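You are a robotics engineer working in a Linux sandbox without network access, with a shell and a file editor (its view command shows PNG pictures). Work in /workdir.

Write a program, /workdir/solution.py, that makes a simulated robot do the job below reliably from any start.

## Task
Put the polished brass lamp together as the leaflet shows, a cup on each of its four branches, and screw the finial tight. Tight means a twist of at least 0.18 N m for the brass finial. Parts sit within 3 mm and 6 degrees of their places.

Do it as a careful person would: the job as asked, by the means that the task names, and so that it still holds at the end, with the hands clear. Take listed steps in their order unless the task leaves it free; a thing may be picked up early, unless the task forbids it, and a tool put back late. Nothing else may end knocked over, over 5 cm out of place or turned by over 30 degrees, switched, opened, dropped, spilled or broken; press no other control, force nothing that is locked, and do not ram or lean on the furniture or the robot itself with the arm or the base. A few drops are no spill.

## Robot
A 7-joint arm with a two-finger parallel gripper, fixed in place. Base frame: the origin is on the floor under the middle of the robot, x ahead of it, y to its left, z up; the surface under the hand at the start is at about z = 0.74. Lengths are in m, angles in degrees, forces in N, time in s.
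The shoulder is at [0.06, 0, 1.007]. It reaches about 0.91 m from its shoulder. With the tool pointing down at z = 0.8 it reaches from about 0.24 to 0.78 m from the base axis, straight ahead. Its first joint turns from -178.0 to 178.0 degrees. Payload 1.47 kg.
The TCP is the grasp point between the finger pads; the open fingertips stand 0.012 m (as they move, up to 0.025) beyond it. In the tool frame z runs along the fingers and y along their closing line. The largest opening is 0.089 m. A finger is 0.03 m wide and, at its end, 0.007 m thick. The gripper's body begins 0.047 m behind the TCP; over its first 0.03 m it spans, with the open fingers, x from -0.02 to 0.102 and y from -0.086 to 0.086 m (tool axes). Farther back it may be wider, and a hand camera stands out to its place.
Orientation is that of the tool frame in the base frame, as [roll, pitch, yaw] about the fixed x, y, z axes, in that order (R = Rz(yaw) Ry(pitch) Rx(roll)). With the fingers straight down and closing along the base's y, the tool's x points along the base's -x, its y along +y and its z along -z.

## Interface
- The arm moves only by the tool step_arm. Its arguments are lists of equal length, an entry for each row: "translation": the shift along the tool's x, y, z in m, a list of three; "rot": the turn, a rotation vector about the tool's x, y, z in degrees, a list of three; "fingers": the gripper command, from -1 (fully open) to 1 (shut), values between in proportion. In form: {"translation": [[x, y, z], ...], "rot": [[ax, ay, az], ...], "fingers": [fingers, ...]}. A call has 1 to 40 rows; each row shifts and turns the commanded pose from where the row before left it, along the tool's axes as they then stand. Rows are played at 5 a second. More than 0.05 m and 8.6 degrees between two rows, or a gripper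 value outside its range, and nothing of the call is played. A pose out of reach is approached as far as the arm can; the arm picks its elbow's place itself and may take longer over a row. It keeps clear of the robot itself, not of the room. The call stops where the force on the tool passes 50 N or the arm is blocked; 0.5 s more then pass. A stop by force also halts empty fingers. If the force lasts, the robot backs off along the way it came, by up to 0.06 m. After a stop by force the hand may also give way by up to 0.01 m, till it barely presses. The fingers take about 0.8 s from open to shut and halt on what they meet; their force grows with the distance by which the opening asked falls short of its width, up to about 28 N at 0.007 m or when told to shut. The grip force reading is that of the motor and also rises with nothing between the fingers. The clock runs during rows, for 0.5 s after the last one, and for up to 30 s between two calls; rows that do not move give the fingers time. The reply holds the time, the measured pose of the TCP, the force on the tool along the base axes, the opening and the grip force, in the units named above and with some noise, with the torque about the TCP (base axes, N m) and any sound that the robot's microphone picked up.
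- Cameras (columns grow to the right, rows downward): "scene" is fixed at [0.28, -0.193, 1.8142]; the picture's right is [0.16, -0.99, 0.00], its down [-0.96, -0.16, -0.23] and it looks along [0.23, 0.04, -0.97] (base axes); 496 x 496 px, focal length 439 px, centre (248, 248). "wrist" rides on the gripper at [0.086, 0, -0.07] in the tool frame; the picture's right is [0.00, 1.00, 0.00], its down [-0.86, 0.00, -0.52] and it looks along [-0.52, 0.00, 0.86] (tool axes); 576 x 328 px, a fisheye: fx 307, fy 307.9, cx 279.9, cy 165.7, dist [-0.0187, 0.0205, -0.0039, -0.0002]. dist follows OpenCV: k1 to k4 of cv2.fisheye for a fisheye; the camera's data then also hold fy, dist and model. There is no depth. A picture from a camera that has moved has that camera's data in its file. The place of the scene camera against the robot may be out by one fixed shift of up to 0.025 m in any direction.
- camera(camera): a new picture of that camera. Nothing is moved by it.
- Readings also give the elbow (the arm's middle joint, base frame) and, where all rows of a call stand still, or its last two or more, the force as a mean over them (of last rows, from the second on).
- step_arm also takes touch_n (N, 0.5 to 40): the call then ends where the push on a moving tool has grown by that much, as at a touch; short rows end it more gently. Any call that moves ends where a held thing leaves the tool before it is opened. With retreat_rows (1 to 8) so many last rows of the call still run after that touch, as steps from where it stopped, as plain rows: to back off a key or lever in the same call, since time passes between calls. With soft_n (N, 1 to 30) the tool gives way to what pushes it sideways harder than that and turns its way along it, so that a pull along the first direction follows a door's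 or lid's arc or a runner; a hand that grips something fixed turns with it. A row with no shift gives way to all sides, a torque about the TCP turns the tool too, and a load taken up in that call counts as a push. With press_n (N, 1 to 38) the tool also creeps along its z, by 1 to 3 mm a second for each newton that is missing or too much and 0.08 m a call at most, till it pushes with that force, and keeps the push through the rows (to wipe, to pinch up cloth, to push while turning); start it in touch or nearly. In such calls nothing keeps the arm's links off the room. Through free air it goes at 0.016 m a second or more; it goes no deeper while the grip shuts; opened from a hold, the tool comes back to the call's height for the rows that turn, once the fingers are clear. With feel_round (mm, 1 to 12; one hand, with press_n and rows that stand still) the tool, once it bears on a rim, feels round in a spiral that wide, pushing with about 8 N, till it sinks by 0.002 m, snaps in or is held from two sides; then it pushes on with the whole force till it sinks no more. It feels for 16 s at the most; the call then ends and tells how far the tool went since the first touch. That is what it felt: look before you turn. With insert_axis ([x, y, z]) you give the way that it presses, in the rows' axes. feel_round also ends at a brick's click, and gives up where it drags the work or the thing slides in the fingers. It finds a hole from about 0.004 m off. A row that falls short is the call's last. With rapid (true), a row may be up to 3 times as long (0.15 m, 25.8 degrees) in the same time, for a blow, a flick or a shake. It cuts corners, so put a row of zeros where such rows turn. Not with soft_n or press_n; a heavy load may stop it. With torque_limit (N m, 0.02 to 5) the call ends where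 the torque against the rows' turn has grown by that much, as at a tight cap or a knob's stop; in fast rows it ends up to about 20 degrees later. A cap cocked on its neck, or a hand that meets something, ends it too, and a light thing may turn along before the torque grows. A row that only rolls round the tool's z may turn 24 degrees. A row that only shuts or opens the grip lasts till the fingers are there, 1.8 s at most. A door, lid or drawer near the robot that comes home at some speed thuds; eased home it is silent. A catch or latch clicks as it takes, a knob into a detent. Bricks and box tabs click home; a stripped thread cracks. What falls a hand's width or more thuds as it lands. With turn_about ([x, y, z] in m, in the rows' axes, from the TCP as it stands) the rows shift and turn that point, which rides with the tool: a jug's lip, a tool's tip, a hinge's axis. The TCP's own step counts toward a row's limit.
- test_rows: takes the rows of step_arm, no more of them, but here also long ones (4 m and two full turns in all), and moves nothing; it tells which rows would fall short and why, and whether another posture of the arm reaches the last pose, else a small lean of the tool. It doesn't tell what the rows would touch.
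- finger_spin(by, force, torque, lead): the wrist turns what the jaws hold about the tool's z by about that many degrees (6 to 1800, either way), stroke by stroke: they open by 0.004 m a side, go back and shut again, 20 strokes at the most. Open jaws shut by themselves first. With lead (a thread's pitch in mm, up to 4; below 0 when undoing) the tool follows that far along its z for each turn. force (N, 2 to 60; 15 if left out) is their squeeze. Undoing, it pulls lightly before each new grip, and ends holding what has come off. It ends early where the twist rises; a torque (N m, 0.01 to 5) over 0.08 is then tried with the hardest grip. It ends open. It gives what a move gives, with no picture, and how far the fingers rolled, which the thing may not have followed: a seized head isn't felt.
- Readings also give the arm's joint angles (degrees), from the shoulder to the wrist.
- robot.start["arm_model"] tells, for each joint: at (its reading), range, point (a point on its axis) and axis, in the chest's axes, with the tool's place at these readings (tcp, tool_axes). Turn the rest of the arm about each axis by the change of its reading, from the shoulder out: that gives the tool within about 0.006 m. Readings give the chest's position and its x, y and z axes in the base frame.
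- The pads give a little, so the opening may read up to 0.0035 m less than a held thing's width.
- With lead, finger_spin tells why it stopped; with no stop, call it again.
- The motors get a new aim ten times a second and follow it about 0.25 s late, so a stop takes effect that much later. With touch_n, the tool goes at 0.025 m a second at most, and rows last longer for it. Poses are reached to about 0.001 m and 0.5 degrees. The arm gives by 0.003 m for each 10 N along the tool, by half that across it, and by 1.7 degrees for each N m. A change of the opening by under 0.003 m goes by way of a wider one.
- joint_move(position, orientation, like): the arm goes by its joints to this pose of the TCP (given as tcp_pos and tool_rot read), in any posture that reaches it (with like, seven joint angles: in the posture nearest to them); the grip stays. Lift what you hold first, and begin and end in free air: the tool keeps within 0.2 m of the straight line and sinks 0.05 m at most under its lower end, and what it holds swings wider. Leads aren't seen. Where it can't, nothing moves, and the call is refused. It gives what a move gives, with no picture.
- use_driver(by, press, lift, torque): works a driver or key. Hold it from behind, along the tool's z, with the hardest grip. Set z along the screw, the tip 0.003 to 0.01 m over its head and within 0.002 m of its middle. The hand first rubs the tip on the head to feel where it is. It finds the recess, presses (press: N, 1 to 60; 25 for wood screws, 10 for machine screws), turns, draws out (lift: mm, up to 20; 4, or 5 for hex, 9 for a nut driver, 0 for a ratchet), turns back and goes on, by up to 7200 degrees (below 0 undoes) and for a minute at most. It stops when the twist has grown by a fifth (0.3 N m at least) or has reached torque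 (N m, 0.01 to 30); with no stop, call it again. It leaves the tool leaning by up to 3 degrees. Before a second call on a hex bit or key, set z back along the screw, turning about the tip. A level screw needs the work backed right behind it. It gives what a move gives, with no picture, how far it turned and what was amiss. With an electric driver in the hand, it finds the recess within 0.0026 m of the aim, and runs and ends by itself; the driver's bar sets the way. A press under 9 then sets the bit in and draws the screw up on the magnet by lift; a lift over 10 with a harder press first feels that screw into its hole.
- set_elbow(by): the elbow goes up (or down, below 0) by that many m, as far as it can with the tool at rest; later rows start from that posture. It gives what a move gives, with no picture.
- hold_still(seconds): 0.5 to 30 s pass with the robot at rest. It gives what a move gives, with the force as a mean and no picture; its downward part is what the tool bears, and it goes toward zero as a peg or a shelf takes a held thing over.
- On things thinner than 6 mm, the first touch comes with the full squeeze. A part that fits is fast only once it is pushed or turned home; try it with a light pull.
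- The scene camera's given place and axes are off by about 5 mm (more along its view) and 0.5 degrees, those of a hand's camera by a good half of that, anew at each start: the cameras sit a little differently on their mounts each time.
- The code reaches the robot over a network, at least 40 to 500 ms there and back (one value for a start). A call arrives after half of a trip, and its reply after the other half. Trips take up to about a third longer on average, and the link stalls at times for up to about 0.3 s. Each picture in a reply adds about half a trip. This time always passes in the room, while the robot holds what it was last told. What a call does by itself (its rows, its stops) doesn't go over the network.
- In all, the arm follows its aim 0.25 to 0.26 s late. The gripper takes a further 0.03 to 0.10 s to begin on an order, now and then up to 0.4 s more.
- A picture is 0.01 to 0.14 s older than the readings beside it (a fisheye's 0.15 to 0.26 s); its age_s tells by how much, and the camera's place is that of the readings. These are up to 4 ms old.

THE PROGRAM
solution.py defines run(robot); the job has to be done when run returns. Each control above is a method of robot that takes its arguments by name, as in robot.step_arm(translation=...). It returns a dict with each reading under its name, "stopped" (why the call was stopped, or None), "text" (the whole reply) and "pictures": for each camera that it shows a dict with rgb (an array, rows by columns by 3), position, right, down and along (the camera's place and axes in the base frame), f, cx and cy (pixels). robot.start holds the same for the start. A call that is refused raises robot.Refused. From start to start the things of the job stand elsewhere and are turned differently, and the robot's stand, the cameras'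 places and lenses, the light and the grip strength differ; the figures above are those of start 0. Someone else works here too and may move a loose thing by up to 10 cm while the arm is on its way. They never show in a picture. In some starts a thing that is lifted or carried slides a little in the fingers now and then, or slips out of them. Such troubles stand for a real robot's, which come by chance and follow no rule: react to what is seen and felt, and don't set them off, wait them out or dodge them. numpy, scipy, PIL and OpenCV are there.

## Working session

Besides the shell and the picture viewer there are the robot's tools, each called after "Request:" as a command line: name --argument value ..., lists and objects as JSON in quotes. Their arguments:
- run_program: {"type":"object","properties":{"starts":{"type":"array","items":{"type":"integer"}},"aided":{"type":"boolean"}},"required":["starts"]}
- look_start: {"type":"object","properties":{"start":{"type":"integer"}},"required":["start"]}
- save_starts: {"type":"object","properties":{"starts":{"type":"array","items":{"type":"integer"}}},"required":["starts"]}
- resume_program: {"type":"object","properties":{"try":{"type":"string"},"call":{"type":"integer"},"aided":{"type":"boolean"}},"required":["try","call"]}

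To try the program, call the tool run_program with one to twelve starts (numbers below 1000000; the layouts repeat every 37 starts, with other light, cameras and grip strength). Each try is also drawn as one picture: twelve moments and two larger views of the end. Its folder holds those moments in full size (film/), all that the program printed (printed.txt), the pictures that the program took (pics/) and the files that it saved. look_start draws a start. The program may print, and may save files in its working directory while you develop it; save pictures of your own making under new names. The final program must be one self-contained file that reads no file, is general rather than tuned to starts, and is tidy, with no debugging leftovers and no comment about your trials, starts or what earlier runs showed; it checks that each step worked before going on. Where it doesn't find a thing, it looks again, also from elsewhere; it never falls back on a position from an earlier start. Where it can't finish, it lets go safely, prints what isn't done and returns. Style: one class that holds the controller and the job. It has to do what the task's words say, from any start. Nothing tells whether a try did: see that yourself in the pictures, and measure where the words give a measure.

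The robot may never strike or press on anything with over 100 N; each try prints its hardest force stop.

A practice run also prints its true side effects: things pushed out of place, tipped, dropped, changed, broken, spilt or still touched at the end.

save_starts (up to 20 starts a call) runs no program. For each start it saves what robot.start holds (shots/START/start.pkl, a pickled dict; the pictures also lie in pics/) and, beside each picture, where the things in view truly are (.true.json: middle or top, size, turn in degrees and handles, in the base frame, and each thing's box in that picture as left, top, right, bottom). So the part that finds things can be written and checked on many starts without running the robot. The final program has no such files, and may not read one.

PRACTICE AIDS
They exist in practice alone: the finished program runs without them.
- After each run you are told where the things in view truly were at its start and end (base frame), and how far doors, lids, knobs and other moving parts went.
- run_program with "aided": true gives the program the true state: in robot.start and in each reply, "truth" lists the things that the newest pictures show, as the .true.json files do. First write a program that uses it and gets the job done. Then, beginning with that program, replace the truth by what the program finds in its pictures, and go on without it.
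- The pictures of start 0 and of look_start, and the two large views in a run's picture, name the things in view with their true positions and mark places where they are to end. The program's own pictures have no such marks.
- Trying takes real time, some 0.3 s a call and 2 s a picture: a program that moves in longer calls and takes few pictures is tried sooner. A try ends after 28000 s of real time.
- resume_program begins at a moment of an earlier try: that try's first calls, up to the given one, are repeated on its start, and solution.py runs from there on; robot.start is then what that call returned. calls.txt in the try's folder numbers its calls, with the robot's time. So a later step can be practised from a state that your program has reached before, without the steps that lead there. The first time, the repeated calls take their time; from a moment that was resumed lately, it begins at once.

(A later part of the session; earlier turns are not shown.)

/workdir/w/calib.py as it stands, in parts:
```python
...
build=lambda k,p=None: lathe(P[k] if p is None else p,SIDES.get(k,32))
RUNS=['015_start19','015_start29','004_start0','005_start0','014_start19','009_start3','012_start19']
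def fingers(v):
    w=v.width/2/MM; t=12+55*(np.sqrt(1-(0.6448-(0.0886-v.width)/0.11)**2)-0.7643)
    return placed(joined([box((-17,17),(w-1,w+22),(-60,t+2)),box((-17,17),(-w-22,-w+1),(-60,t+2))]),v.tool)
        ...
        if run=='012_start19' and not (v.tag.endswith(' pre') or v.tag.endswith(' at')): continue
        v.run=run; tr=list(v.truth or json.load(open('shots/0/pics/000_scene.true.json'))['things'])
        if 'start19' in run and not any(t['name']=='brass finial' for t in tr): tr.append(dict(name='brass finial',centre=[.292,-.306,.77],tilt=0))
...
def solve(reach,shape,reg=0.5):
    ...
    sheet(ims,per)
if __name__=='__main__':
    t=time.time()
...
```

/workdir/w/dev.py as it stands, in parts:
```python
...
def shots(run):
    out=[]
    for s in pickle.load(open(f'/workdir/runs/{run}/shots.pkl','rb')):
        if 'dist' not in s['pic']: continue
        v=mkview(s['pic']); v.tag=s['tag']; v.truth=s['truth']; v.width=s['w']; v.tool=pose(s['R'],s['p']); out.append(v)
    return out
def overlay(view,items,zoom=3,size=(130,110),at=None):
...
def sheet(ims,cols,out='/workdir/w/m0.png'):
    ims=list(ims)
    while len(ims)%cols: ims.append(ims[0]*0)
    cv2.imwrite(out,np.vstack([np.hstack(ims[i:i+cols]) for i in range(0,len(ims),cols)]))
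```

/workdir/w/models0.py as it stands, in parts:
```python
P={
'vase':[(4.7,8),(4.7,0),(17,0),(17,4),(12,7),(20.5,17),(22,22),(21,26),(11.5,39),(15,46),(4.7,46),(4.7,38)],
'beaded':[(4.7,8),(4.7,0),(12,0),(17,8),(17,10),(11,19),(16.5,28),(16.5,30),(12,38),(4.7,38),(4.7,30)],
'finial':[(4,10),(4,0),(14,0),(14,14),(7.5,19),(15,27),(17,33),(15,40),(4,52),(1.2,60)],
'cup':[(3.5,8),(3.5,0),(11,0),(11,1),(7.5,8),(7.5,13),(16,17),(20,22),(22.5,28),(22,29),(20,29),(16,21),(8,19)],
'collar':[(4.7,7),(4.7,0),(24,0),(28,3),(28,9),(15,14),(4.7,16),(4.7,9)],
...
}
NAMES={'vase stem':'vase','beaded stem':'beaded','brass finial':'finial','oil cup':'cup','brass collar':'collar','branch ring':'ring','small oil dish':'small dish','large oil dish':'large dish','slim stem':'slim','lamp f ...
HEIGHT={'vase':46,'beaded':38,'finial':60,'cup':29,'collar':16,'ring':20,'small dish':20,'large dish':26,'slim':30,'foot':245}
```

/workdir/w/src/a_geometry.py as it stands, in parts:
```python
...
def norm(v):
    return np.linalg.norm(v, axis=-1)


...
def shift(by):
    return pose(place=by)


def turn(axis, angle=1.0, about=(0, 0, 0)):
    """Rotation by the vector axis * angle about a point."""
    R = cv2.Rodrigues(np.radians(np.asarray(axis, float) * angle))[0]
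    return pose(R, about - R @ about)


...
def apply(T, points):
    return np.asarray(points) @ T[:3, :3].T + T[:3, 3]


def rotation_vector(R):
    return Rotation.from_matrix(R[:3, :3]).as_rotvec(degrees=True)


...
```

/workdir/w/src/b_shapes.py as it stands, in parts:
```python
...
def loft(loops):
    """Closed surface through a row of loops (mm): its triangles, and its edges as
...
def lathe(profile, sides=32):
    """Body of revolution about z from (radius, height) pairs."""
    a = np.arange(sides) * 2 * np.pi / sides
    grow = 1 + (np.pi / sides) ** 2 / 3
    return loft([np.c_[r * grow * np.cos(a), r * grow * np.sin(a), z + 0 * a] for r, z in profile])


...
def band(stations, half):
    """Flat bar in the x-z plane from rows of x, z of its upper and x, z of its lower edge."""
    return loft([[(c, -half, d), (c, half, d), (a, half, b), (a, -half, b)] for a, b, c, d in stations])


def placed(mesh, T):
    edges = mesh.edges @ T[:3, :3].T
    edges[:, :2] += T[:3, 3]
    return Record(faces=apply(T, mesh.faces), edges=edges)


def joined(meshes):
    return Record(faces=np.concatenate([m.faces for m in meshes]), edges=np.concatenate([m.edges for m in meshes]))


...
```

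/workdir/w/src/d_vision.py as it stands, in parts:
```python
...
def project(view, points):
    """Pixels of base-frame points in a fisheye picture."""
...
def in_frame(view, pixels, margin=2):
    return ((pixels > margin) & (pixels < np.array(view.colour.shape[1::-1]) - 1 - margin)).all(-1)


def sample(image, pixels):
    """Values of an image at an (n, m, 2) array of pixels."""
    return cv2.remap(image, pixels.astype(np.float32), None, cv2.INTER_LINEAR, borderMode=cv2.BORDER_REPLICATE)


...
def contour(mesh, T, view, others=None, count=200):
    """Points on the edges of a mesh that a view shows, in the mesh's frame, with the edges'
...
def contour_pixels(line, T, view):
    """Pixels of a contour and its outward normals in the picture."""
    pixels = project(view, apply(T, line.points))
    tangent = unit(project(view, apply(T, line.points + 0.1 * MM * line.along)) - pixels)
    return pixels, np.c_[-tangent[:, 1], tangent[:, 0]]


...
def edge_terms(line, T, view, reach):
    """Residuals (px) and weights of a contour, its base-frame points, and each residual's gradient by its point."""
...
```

View /workdir/w/m0.png

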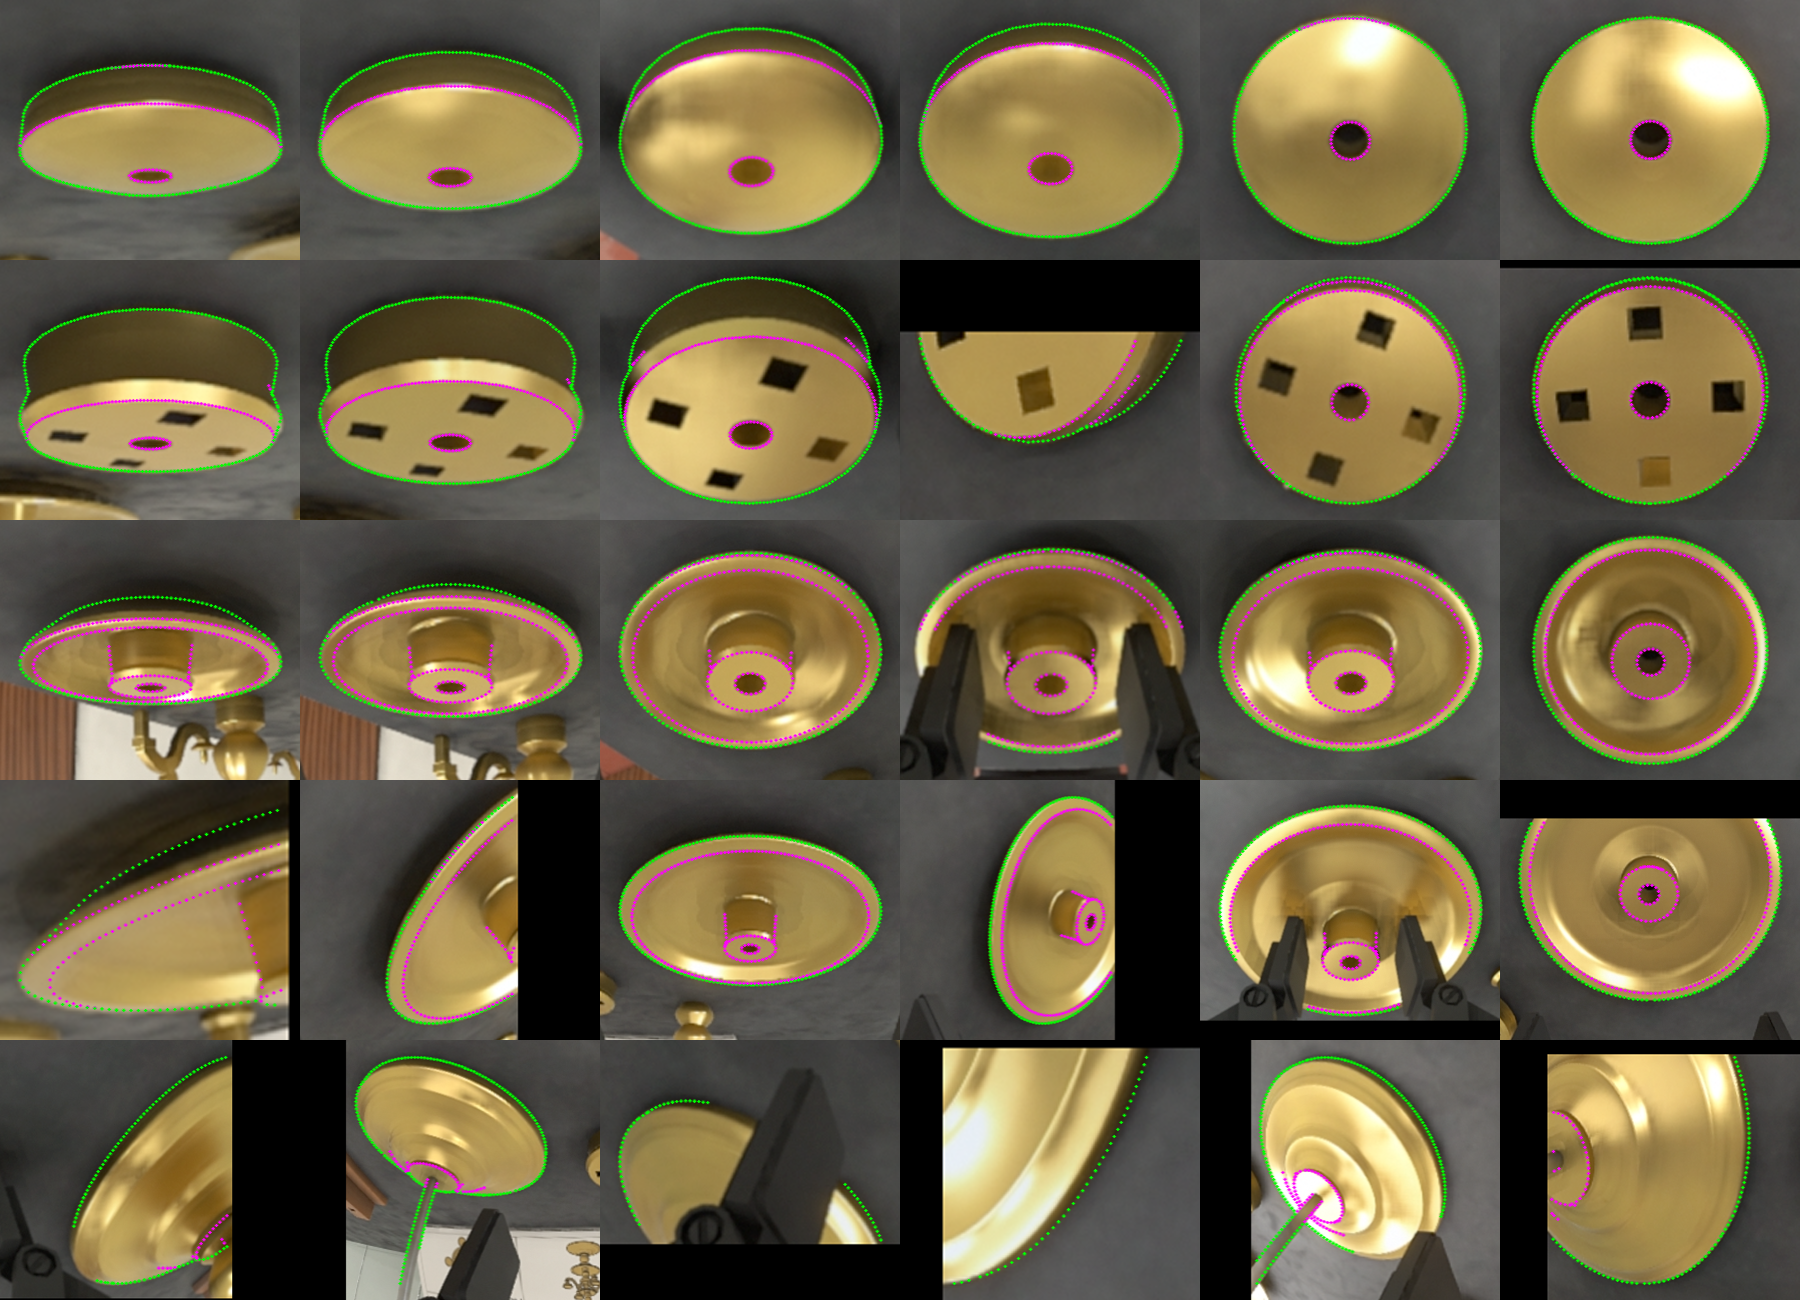

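```bash
cd /workdir; cp w/prof_new.json w/prof.json; cat > w/br0.py <<'E'
exec(open('/workdir/w/dev.py').read())
mount,inst=pickle.load(open('w/calib.pkl','rb'))
V=shots('009_start3'); m=mount['009_start3']
for v in V: v.camera=v.given@shift(m[:3])@turn(np.degrees(m[3:6])); v.focal=v.focal*(1+m[6])
for t in V[0].truth:
    if t['name']=='lamp branch': print(t)
t=[t for t in V[0].truth if t['name']=='lamp branch' and t['tilt']>60][0]
ims=[]
for v in V[:2]:
  for sg in (1,):
    T=shift(t['centre'])@turn(Z,t['yaw'])@turn(X,sg*t['tilt'])@shift(-np.array([42.3,0,8])*MM)
    x,z=np.meshgrid(np.arange(-15,100,1/8),np.arange(45,-30,-1/8))
    uv=project(v,apply(T,np.stack([x,0*x+3*sg,z],-1)*MM))
    im=sample(np.ascontiguousarray(v.rgb[...,::-1]),uv)
    for k in range(-10,100,10):
        for j in range(-20,50,10): cv2.drawMarker(im,(int((k+15)*8),int((45-j)*8)),(255,255,0),cv2.MARKER_CROSS,7)
    ims.append(im)
sheet(ims,2)
E
python w/br0.py
```

```text
{'name': 'lamp branch', 'centre': [0.576, -0.333, 0.763], 'size': [0.093, 0.021, 0.052], 'yaw': -87.0, 'tilt': 4, 'foot_top_z': [0.734, 0.793]}
{'name': 'lamp branch', 'centre': [0.399, -0.122, 0.748], 'size': [0.093, 0.021, 0.052], 'yaw': 67.0, 'tilt': 90, 'foot_top_z': [0.735, 0.762]}
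{'name': 'lamp branch', 'centre': [0.541, -0.205, 0.78], 'size': [0.093, 0.021, 0.052], 'yaw': -89.0, 'tilt': 0, 'foot_top_z': [0.754, 0.806]}
{'name': 'lamp branch', 'centre': [0.652, -0.287, 0.763], 'size': [0.093, 0.021, 0.052], 'yaw': 8.0, 'tilt': 4, 'foot_top_z': [0.734, 0.793]}
```

View /workdir/w/m0.png

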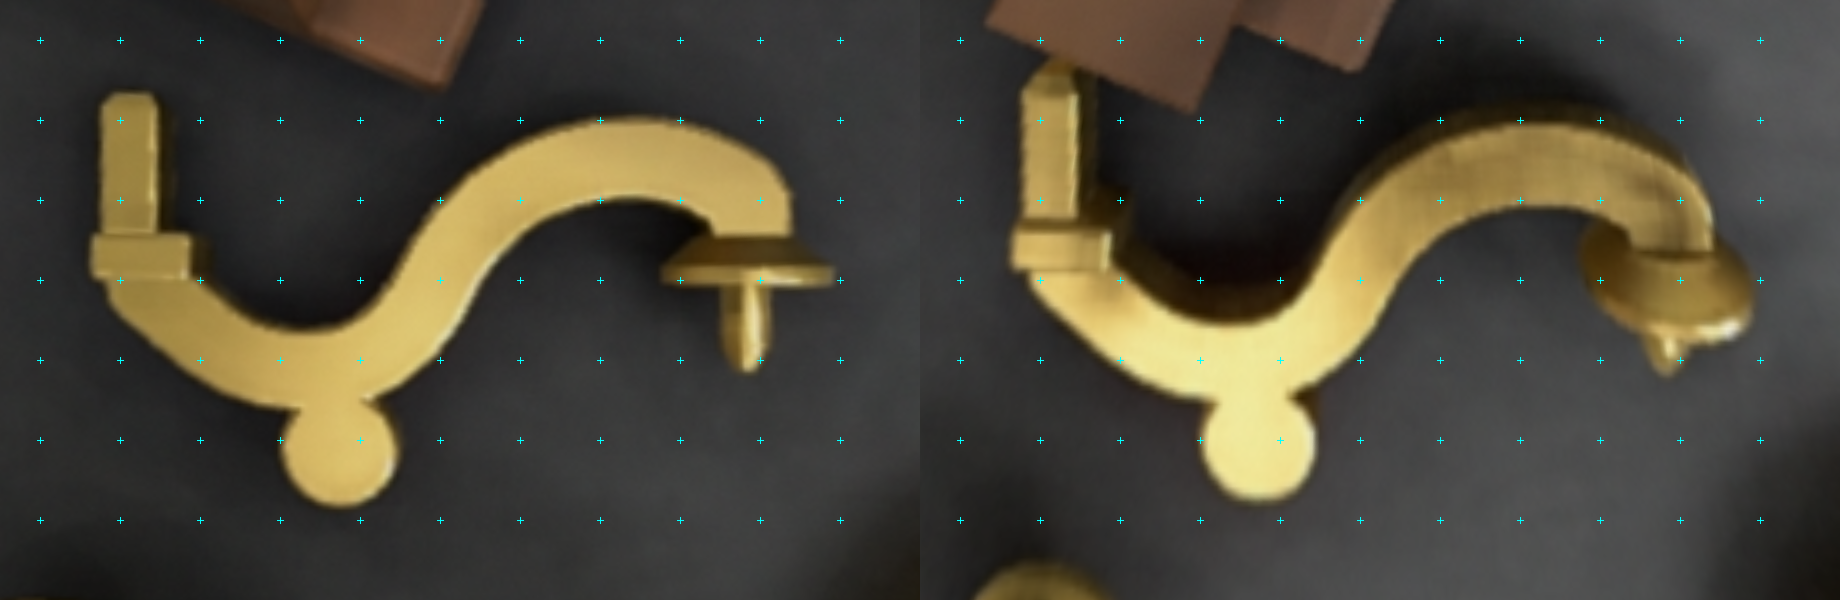

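```bash
cd /workdir; cat > w/calib2.py <<'E'
exec(open('/workdir/w/calib.py').read().split("obs=[]")[0])
mount,inst0=pickle.load(open('w/calib.pkl','rb'))
ST=[(-2.7,5,7.5,5),(-2.2,9.2,8.7,6),(5.6,16,13.1,9.7),(13.1,20.4,17.2,11.7),(21.9,22,21.9,12.4),(30.6,20.4,26.9,11.6),(37.7,15.1,31,8.6),(42.5,7.9,34.1,3.2),(46.2,2.2,38.7,-4.2),(51.9,-2.4,46.9,-10.7),(58.1,-4.4,56.2,-14),(64.4,-4.6,65.6,-14.5),(70,-3.2,74.4,-12.2),(72.5,-1.7,80.6,-8.6),(72.9,-.7,82.6,-4.2),(73.1,.7,82.6,.7)]
q0=np.r_[np.ravel(ST),3.0, 26.2,27,7.1, 3.5,-17.5,2.3,-16, -4.7,7.6,4,5.7, 78, 5.5,.3,10.5,4.5,10.5,6,3,6,3,13.5,1,17]
def branch(q):
    st=q[:64].reshape(-1,4); h,kx,kz,kr,pw,pz,cw,cz,b0,b1,bw,bz,dx=q[64:77]; pr=q[77:].reshape(-1,2)
    sq=lambda w,z:[(-w,-w,z),(w,-w,z),(w,w,z),(-w,w,z)]
    return joined([band(st,h),placed(lathe([(kr,-h),(kr,h)],20),shift(np.array([kx,0,kz])*MM)@turn(X,90)),loft([sq(cw,pz),sq(pw,cz),sq(pw,0.5)]),box((b0,b1),(-bw,bw),(0,bz)),placed(lathe(pr,20),shift(X*dx*MM))])
def ring(q):
    return joined([lathe(P['ring'])]+[placed(box((q[0]-q[1],q[0]+q[1]),(-q[1],q[1]),(19,20.05)),turn(Z,a)) for a in (0,90,180,270)])
def setcam(v): m=mount[v.run]; v.camera=v.given@shift(m[:3])@turn(np.degrees(m[3:6])); v.focal=np.array([307,307.9])*(1+m[6])
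def run(name,build,q0,RUNS,maxd,init,sig):
    obs=[];inst={}
    for run in RUNS:
        for v in shots(run):
            if run=='012_start19' and not (v.tag.endswith(' pre') or v.tag.endswith(' at')): continue
            v.run=run; setcam(v)
            for t in (v.truth or json.load(open('shots/0/pics/000_scene.true.json'))['things']):
                c=np.array(t['centre'])
                if t['name']==name and norm(c-v.camera[:3,3])<maxd and in_frame(v,project(v,c),10) and init(t) is not None:
                    key=(run,*t['centre'],t['tilt']); inst.setdefault(key,init(t)); obs.append((v,key))
    ref={k:T.copy() for k,T in inst.items()}; q=q0.copy(); print(len(obs),len(inst))
    for reach,shape in [(8,0),(5,0),(4,0),(4,1),(3,1),(3,1),(2,1),(2,1),(2,1)]:
        idx={k:len(q)+6*i for i,k in enumerate(inst)}; n=len(q)+6*len(inst); H=np.zeros((n,n)); g=np.zeros(n); M=build(q); res=[]
        D=np.array([(build(q+0.01*e).edges[:,:2]-M.edges[:,:2])/0.01 for e in np.eye(len(q))])
        for v,key in obs:
            T=inst[key]; l=contour(M,T,v,fingers(v).faces)
            if len(l.points)<10: continue
            e=edge_terms(l,T,v,reach); d=D[:,l.edge]; d=d[:,:,0]*(1-l.t)[None,:,None]+d[:,:,1]*l.t[None,:,None]
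            J=np.c_[dot(d,(e.gradient@T[:3,:3])[None]).T*shape,e.gradient,np.cross(e.points-T[:3,3],e.gradient)]; ii=np.r_[np.arange(len(q)),idx[key]+np.arange(6)]
            w=e.weight; H[np.ix_(ii,ii)]+=J.T@(J*w[:,None]); g[ii]+=J.T@(w*e.offset); res.append(np.abs(e.offset[e.clear>.5]))
        i=np.arange(len(q)); H[i,i]+=1/.5**2; g[i]-=(q-q0)/.5**2
        for k in inst:
            i=idx[k]+np.arange(6); H[i,i]+=1/sig**2; g[i]-=np.r_[inst[k][:3,3]-ref[k][:3,3],np.radians(rotation_vector(inst[k][:3,:3]@ref[k][:3,:3].T))]/sig**2
        x=np.linalg.solve(H,g); q+=x[:len(q)]
        for k in inst: d=x[idx[k]:idx[k]+6]; inst[k]=shift(d[:3])@turn(np.degrees(d[3:]),1,inst[k][:3,3])@inst[k]
        print(reach,np.median(np.concatenate(res)).round(2),end='; ')
    print()
    for k in inst: print(k,inst[k][:3,3],(inst[k][:3,3]-ref[k][:3,3])*1e3,Rotation.from_matrix(inst[k][:3,:3]).as_euler('xyz',degrees=True).round(1),'low',(placed(build(q),inst[k]).faces[...,2].min()-.74)*1e3)
    obs.sort(key=lambda o:norm(inst[o[1]][:3,3]-o[0].camera[:3,3])); ims=[]
    for v,key in obs[:12]:
        T=inst[key]; l=contour(build(q),T,v,fingers(v).faces); p=contour_pixels(l,T,v)[0]; ext=max(np.ptp(p[:,0])/450,np.ptp(p[:,1])/300)*1.1
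        ims.append(cv2.resize(overlay(v,[(l,T)],1/ext,(450*ext,300*ext)),(450,300)))
    return q,ims
def binit(t):
    if t['tilt'] not in (0,4,90): return None
    R=turn(X,-90) if t['tilt']==90 else turn(Y,t['tilt'])
    return shift(t['centre'])@turn(Z,t['yaw'])@R@shift(-np.array([42.3,0,8])*MM)
if __name__=='__main__':
    q,ims=run('lamp branch',branch,q0,['009_start3','005_start0','014_start19','015_start19','015_start29'],0.24,binit,np.array([.001]*3+[.03]*3))
    print([tuple(r) for r in q[:64].reshape(-1,4).round(1).tolist()]); print(q[64:].round(2)); np.save('w/branch.npy',q)
    q,im2=run('branch ring',ring,np.array([19,4.]),['004_start0','015_start29','012_start19'],0.2,lambda t:shift([*t['centre'][:2],.74])@turn(Z,t['yaw']) if t['centre'][2]<.752 else None,np.array([.001,.001,.0001,.002,.002,.03]))
    print(q); sheet(ims+im2[:4],4)
E
python w/calib2.py
```

```text
36 11
8 1.09; 5 0.62; 4 0.56; 4 0.55; 3 0.41; 3 0.38; 2 0.36; 2 0.35; 2 0.35; 
('009_start3', 0.399, -0.122, 0.748, 90) [ 0.3898 -0.1634  0.7454] [-0.0576  0.6858 -2.5667] [-90.7  -3.5  67.2] low -0.45100004760523227
('009_start3', 0.541, -0.205, 0.78, 0) [ 0.5401 -0.1633  0.772 ] [-0.1871 -0.5657  0.0292] [ -0.2  -0.2 -89.2] low 13.931346914960564
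('009_start3', 0.576, -0.333, 0.763, 4) [ 0.5738 -0.2914  0.7579] [ 0.0871 -1.1408 -0.0459] [ -0.1   4.  -86.8] low -1.2407488157925028
('009_start3', 0.652, -0.287, 0.763, 4) [ 0.6103 -0.2928  0.7581] [0.6507 0.1842 0.1645] [-0.3  4.3  8. ] low -1.3872020615152136
('005_start0', 0.557, -0.52, 0.763, 4) [ 0.5599 -0.4774  0.7567] [-0.8725 -0.0106 -1.2208] [ -0.1   4.3 -95. ] low -2.7701300987441613
('005_start0', 0.661, -0.416, 0.763, 4) [ 0.7018 -0.411   0.7586] [-1.6646 -0.1786  0.6259] [  -0.3    3.8 -173.2] low -0.42302726467047247
('005_start0', 0.329, -0.374, 0.763, 4) [ 0.2896 -0.3913  0.7586] [-0.3334  0.1319  0.6328] [ 0.1  4.5 24.2] low -1.1440740607463473
('014_start19', 0.328, -0.236, 0.763, 4) [ 0.2885 -0.22    0.758 ] [ 0.1816 -0.0482  0.0017] [  0.8   4.4 -22. ] low -1.6489760172948564
('014_start19', 0.667, -0.209, 0.763, 4) [ 0.6556 -0.1675  0.7582] [0.3858 0.4294 0.2582] [  0.2   4.2 -74.1] low -1.1481832806682357
('014_start19', 0.672, -0.313, 0.763, 4) [ 0.6357 -0.3353  0.7584] [-0.0901  0.4005  0.4782] [ 0.1  4.2 31.9] low -0.9804060221229038
('015_start29', 0.464, -0.157, 0.763, 4) [ 0.5064 -0.1598  0.7585] [-0.3238 -0.605   0.5638] [  1.6   4.3 176.3] low -1.032907436094077
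[(-3.0, 5.1, 7.6, 5.1), (-2.4, 9.1, 8.9, 5.8), (5.7, 16.0, 13.3, 9.4), (13.0, 20.5, 17.3, 11.5), (21.9, 22.3, 21.9, 12.3), (30.9, 20.8, 26.9, 11.7), (38.4, 15.7, 31.3, 8.8), (43.1, 8.4, 34.6, 3.5), (46.4, 2.5, 39.1, -3.9), (52.1, -2.1, 46.9, -10.5), (58.2, -4.4, 56.2, -14.1), (64.5, -4.8, 65.8, -14.6), (70.0, -3.6, 74.5, -12.5), (72.6, -1.8, 80.6, -8.7), (73.0, -0.7, 82.8, -4.5), (73.1, 0.7, 82.8, 0.7)]
[  3.24  26.87  27.     7.15   3.48 -18.08   2.39 -16.38  -4.73   8.1    4.65   5.44  77.92   5.74  -0.04   9.95   4.93  10.49   5.88   2.92   6.12   2.9   13.54   1.23
  16.95]
12 3
8 1.1; 5 0.38; 4 0.34; 4 0.34; 3 0.28; 3 0.28; 2 0.27; 2 0.27; 2 0.28; 
('004_start0', 0.578, 0.019, 0.75, 0) [0.5775 0.0188 0.7401] [-0.4777 -0.154   0.054 ] [0.  0.  3.3] low 0.044410617611068126
('015_start29', 0.381, 0.322, 0.75, 0) [0.3798 0.3224 0.7401] [-1.1852  0.4362  0.0847] [-0.   0.  45.7] low 0.07253782790506147
('012_start19', 0.657, 0.257, 0.75, 0) [0.657  0.2561 0.7398] [-0.0198 -0.9255 -0.2449] [  0.1   0.  -86.2] low -0.28487828749379496
[18.4802  3.7247]
```

View /workdir/w/m0.png

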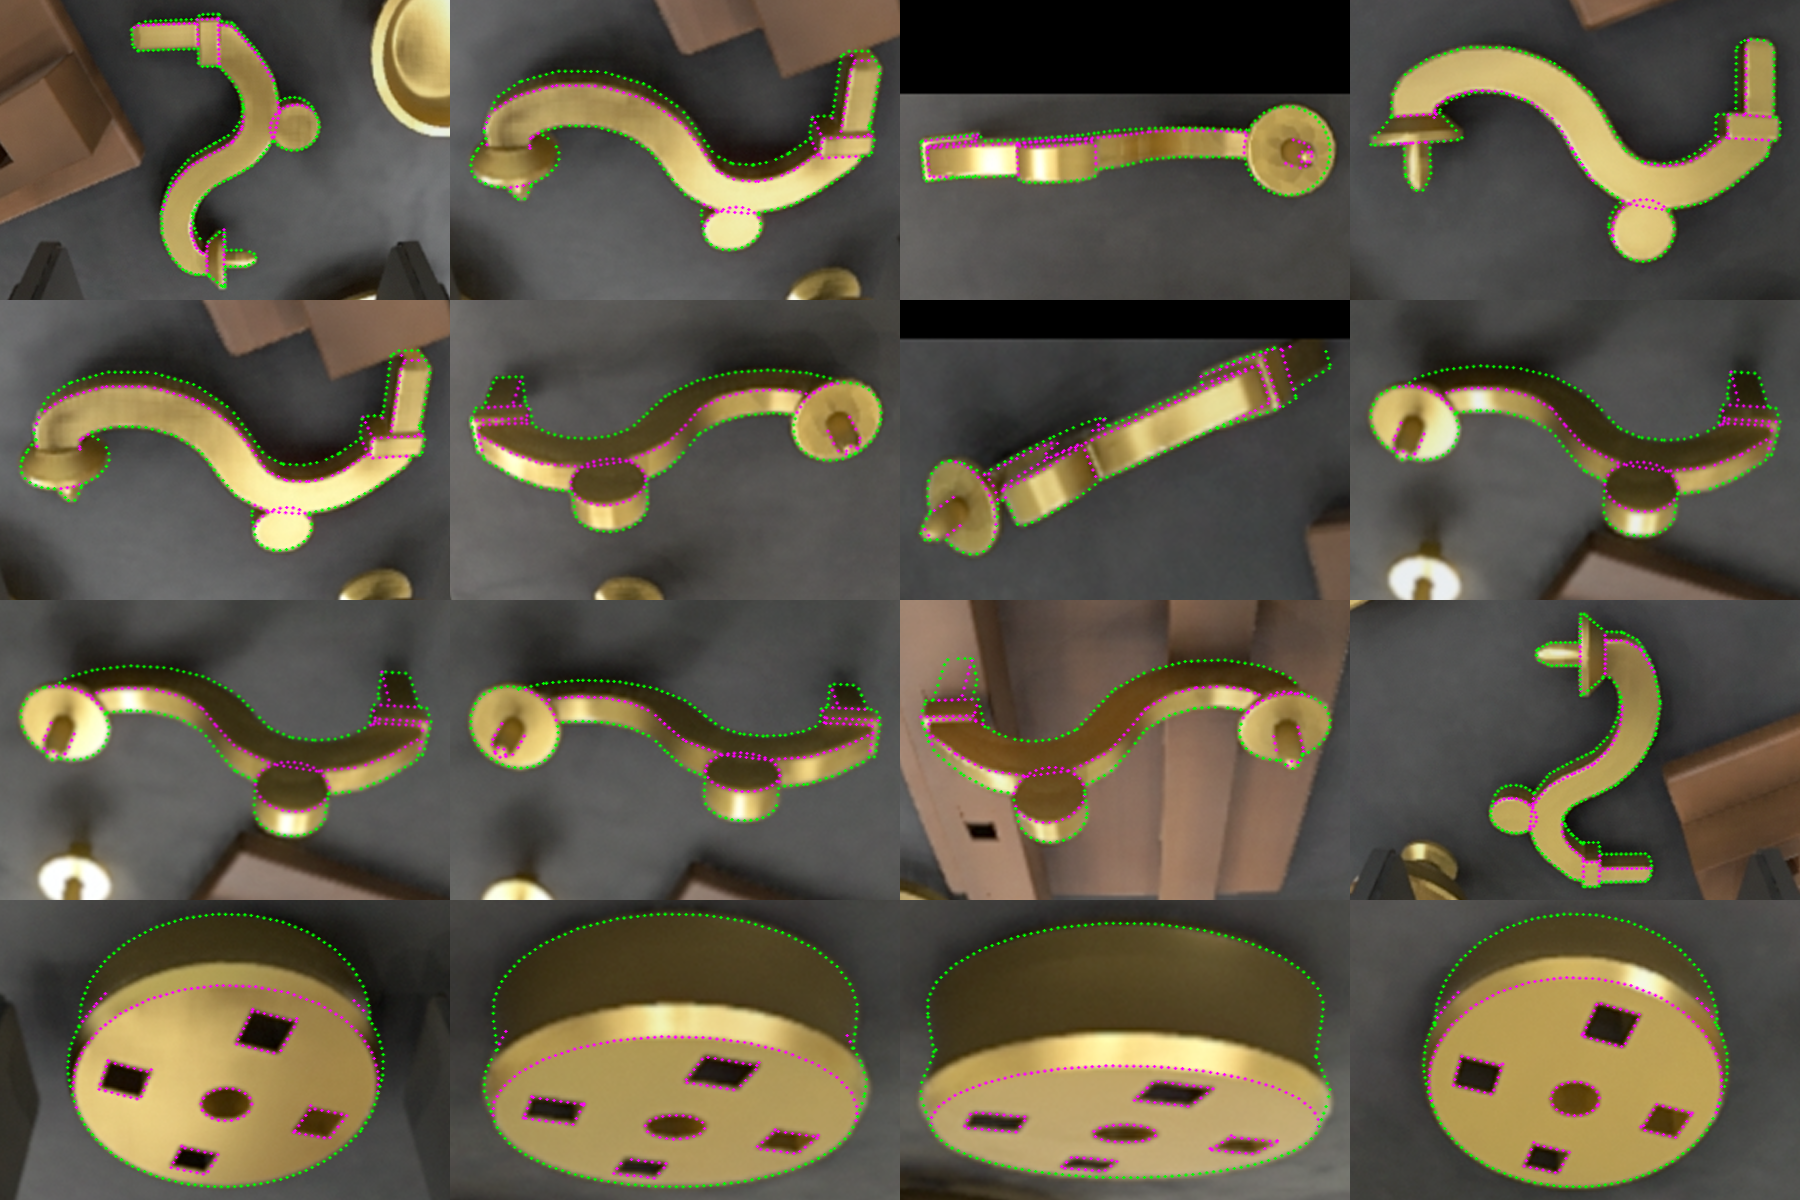

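```bash
cd /workdir; python - <<'E'
import json,glob,pickle,numpy as np
seen=0;R=[]
for s in range(37):
    T={}
    for f in glob.glob(f'shots/{s}/pics/*.true.json'):
        for t in json.load(open(f))['things']: T[t['name']]=t
    for n in ('leaflet','branch stand','brass finial'):
        if n in T and seen<7: print(s,T[n]); seen+=1
    if 'lamp foot' in T: c=T['lamp foot']['centre']; R.append((round(float(np.hypot(c[0]-.06,c[1])),3),s))
print(sorted(R))
st=pickle.load(open('shots/0/start.pkl','rb')); print(st['arm_model']); print([k for k in st])
E
cat > w/fing.py <<'E'
exec(open('/workdir/w/dev.py').read())
mount,inst=pickle.load(open('w/calib.pkl','rb'))
ims=[]
for run,i in [('005_start0',14),('005_start0',15),('012_start19',15),('012_start19',9)]:
    v=shots(run)[i]; m=mount[run]; v.camera=v.given@shift(m[:3])@turn(np.degrees(m[3:6])); v.focal=v.focal*(1+m[6])
    y,z=np.meshgrid(np.arange(-10,80,1/5),np.arange(35,-50,-1/5))
    im=sample(np.ascontiguousarray(v.rgb[...,::-1]),project(v,apply(v.tool,np.stack([0*y+15,y,z],-1)*MM))); im=(255*(im/255.)**0.6).astype(np.uint8)
    for k in range(-10,80,10):
        for j in range(-40,40,10): cv2.drawMarker(im,(int((k+10)*5),int((35-j)*5)),(255,255,0) if k and j else (0,0,255),cv2.MARKER_CROSS,7)
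    print(v.width); ims.append(im)
sheet(ims,4)
E
python w/fing.py
```

```text
[(0.365, 11), (0.39, 21), (0.402, 1), (0.403, 9), (0.423, 13), (0.452, 6), (0.456, 33), (0.456, 35), (0.463, 17), (0.47, 3), (0.474, 19), (0.476, 30), (0.48, 36), (0.483, 20), (0.484, 2), (0.484, 14), (0.49, 16), (0.493, 31), (0.494, 22), (0.495, 23), (0.499, 24), (0.507, 34), (0.514, 15), (0.515, 28), (0.517, 0), (0.522, 25), (0.528, 7), (0.53, 12), (0.531, 29), (0.539, 32), (0.541, 5), (0.55, 8), (0.555, 26), (0.583, 4), (0.583, 27), (0.584, 18), (0.66, 10)]
{'at': [-60.89, -9.78, 0.17, 110.27, 0.03, 79.5, 119.25], 'range': [[-175.0, 175.0], [-116.0, 118.0], [-175.0, 175.0], [-3.0, 181.0], [-175.0, 175.0], [-95.0, 178.0], [-175.0, 175.0]], 'point': [[0.06, 0.0, 0.0], [0.06, 0.0, 0.0], [0.0358, 0.0435, 0.2887], [0.0611, -0.0016, 0.2977], [0.2327, -0.3077, 0.3115], [0.2327, -0.3077, 0.3115], [0.2698, -0.374, 0.2145]], 'axis': [[0.0, 0.0, 1.0], [0.8737, 0.4865, 0.0], [-0.0826, 0.1484, 0.9855], [0.8723, 0.489, -0.0005], [0.4807, -0.8578, -0.1821], [0.8723, 0.4889, -0.0001], [0.0, -0.0001, -1.0]], 'slides': [False, False, False, False, False, False, False], 'tcp': [0.2698, -0.374, 0.0647], 'tool_axes': [[-1.0, -0.0004, 0.0], [-0.0004, 1.0, -0.0001], [0.0, -0.0001, -1.0]]}
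['stopped', 'text', 't', 'tcp_pos', 'tool_rot', 'contact_force', 'wrist_torque', 'grip_width', 'finger_force', 'joint angles', 'elbow', 'chest position', 'chest axes', 'pictures', 'arm_model']
0.0886
0.0
0.0454
0.0556
```

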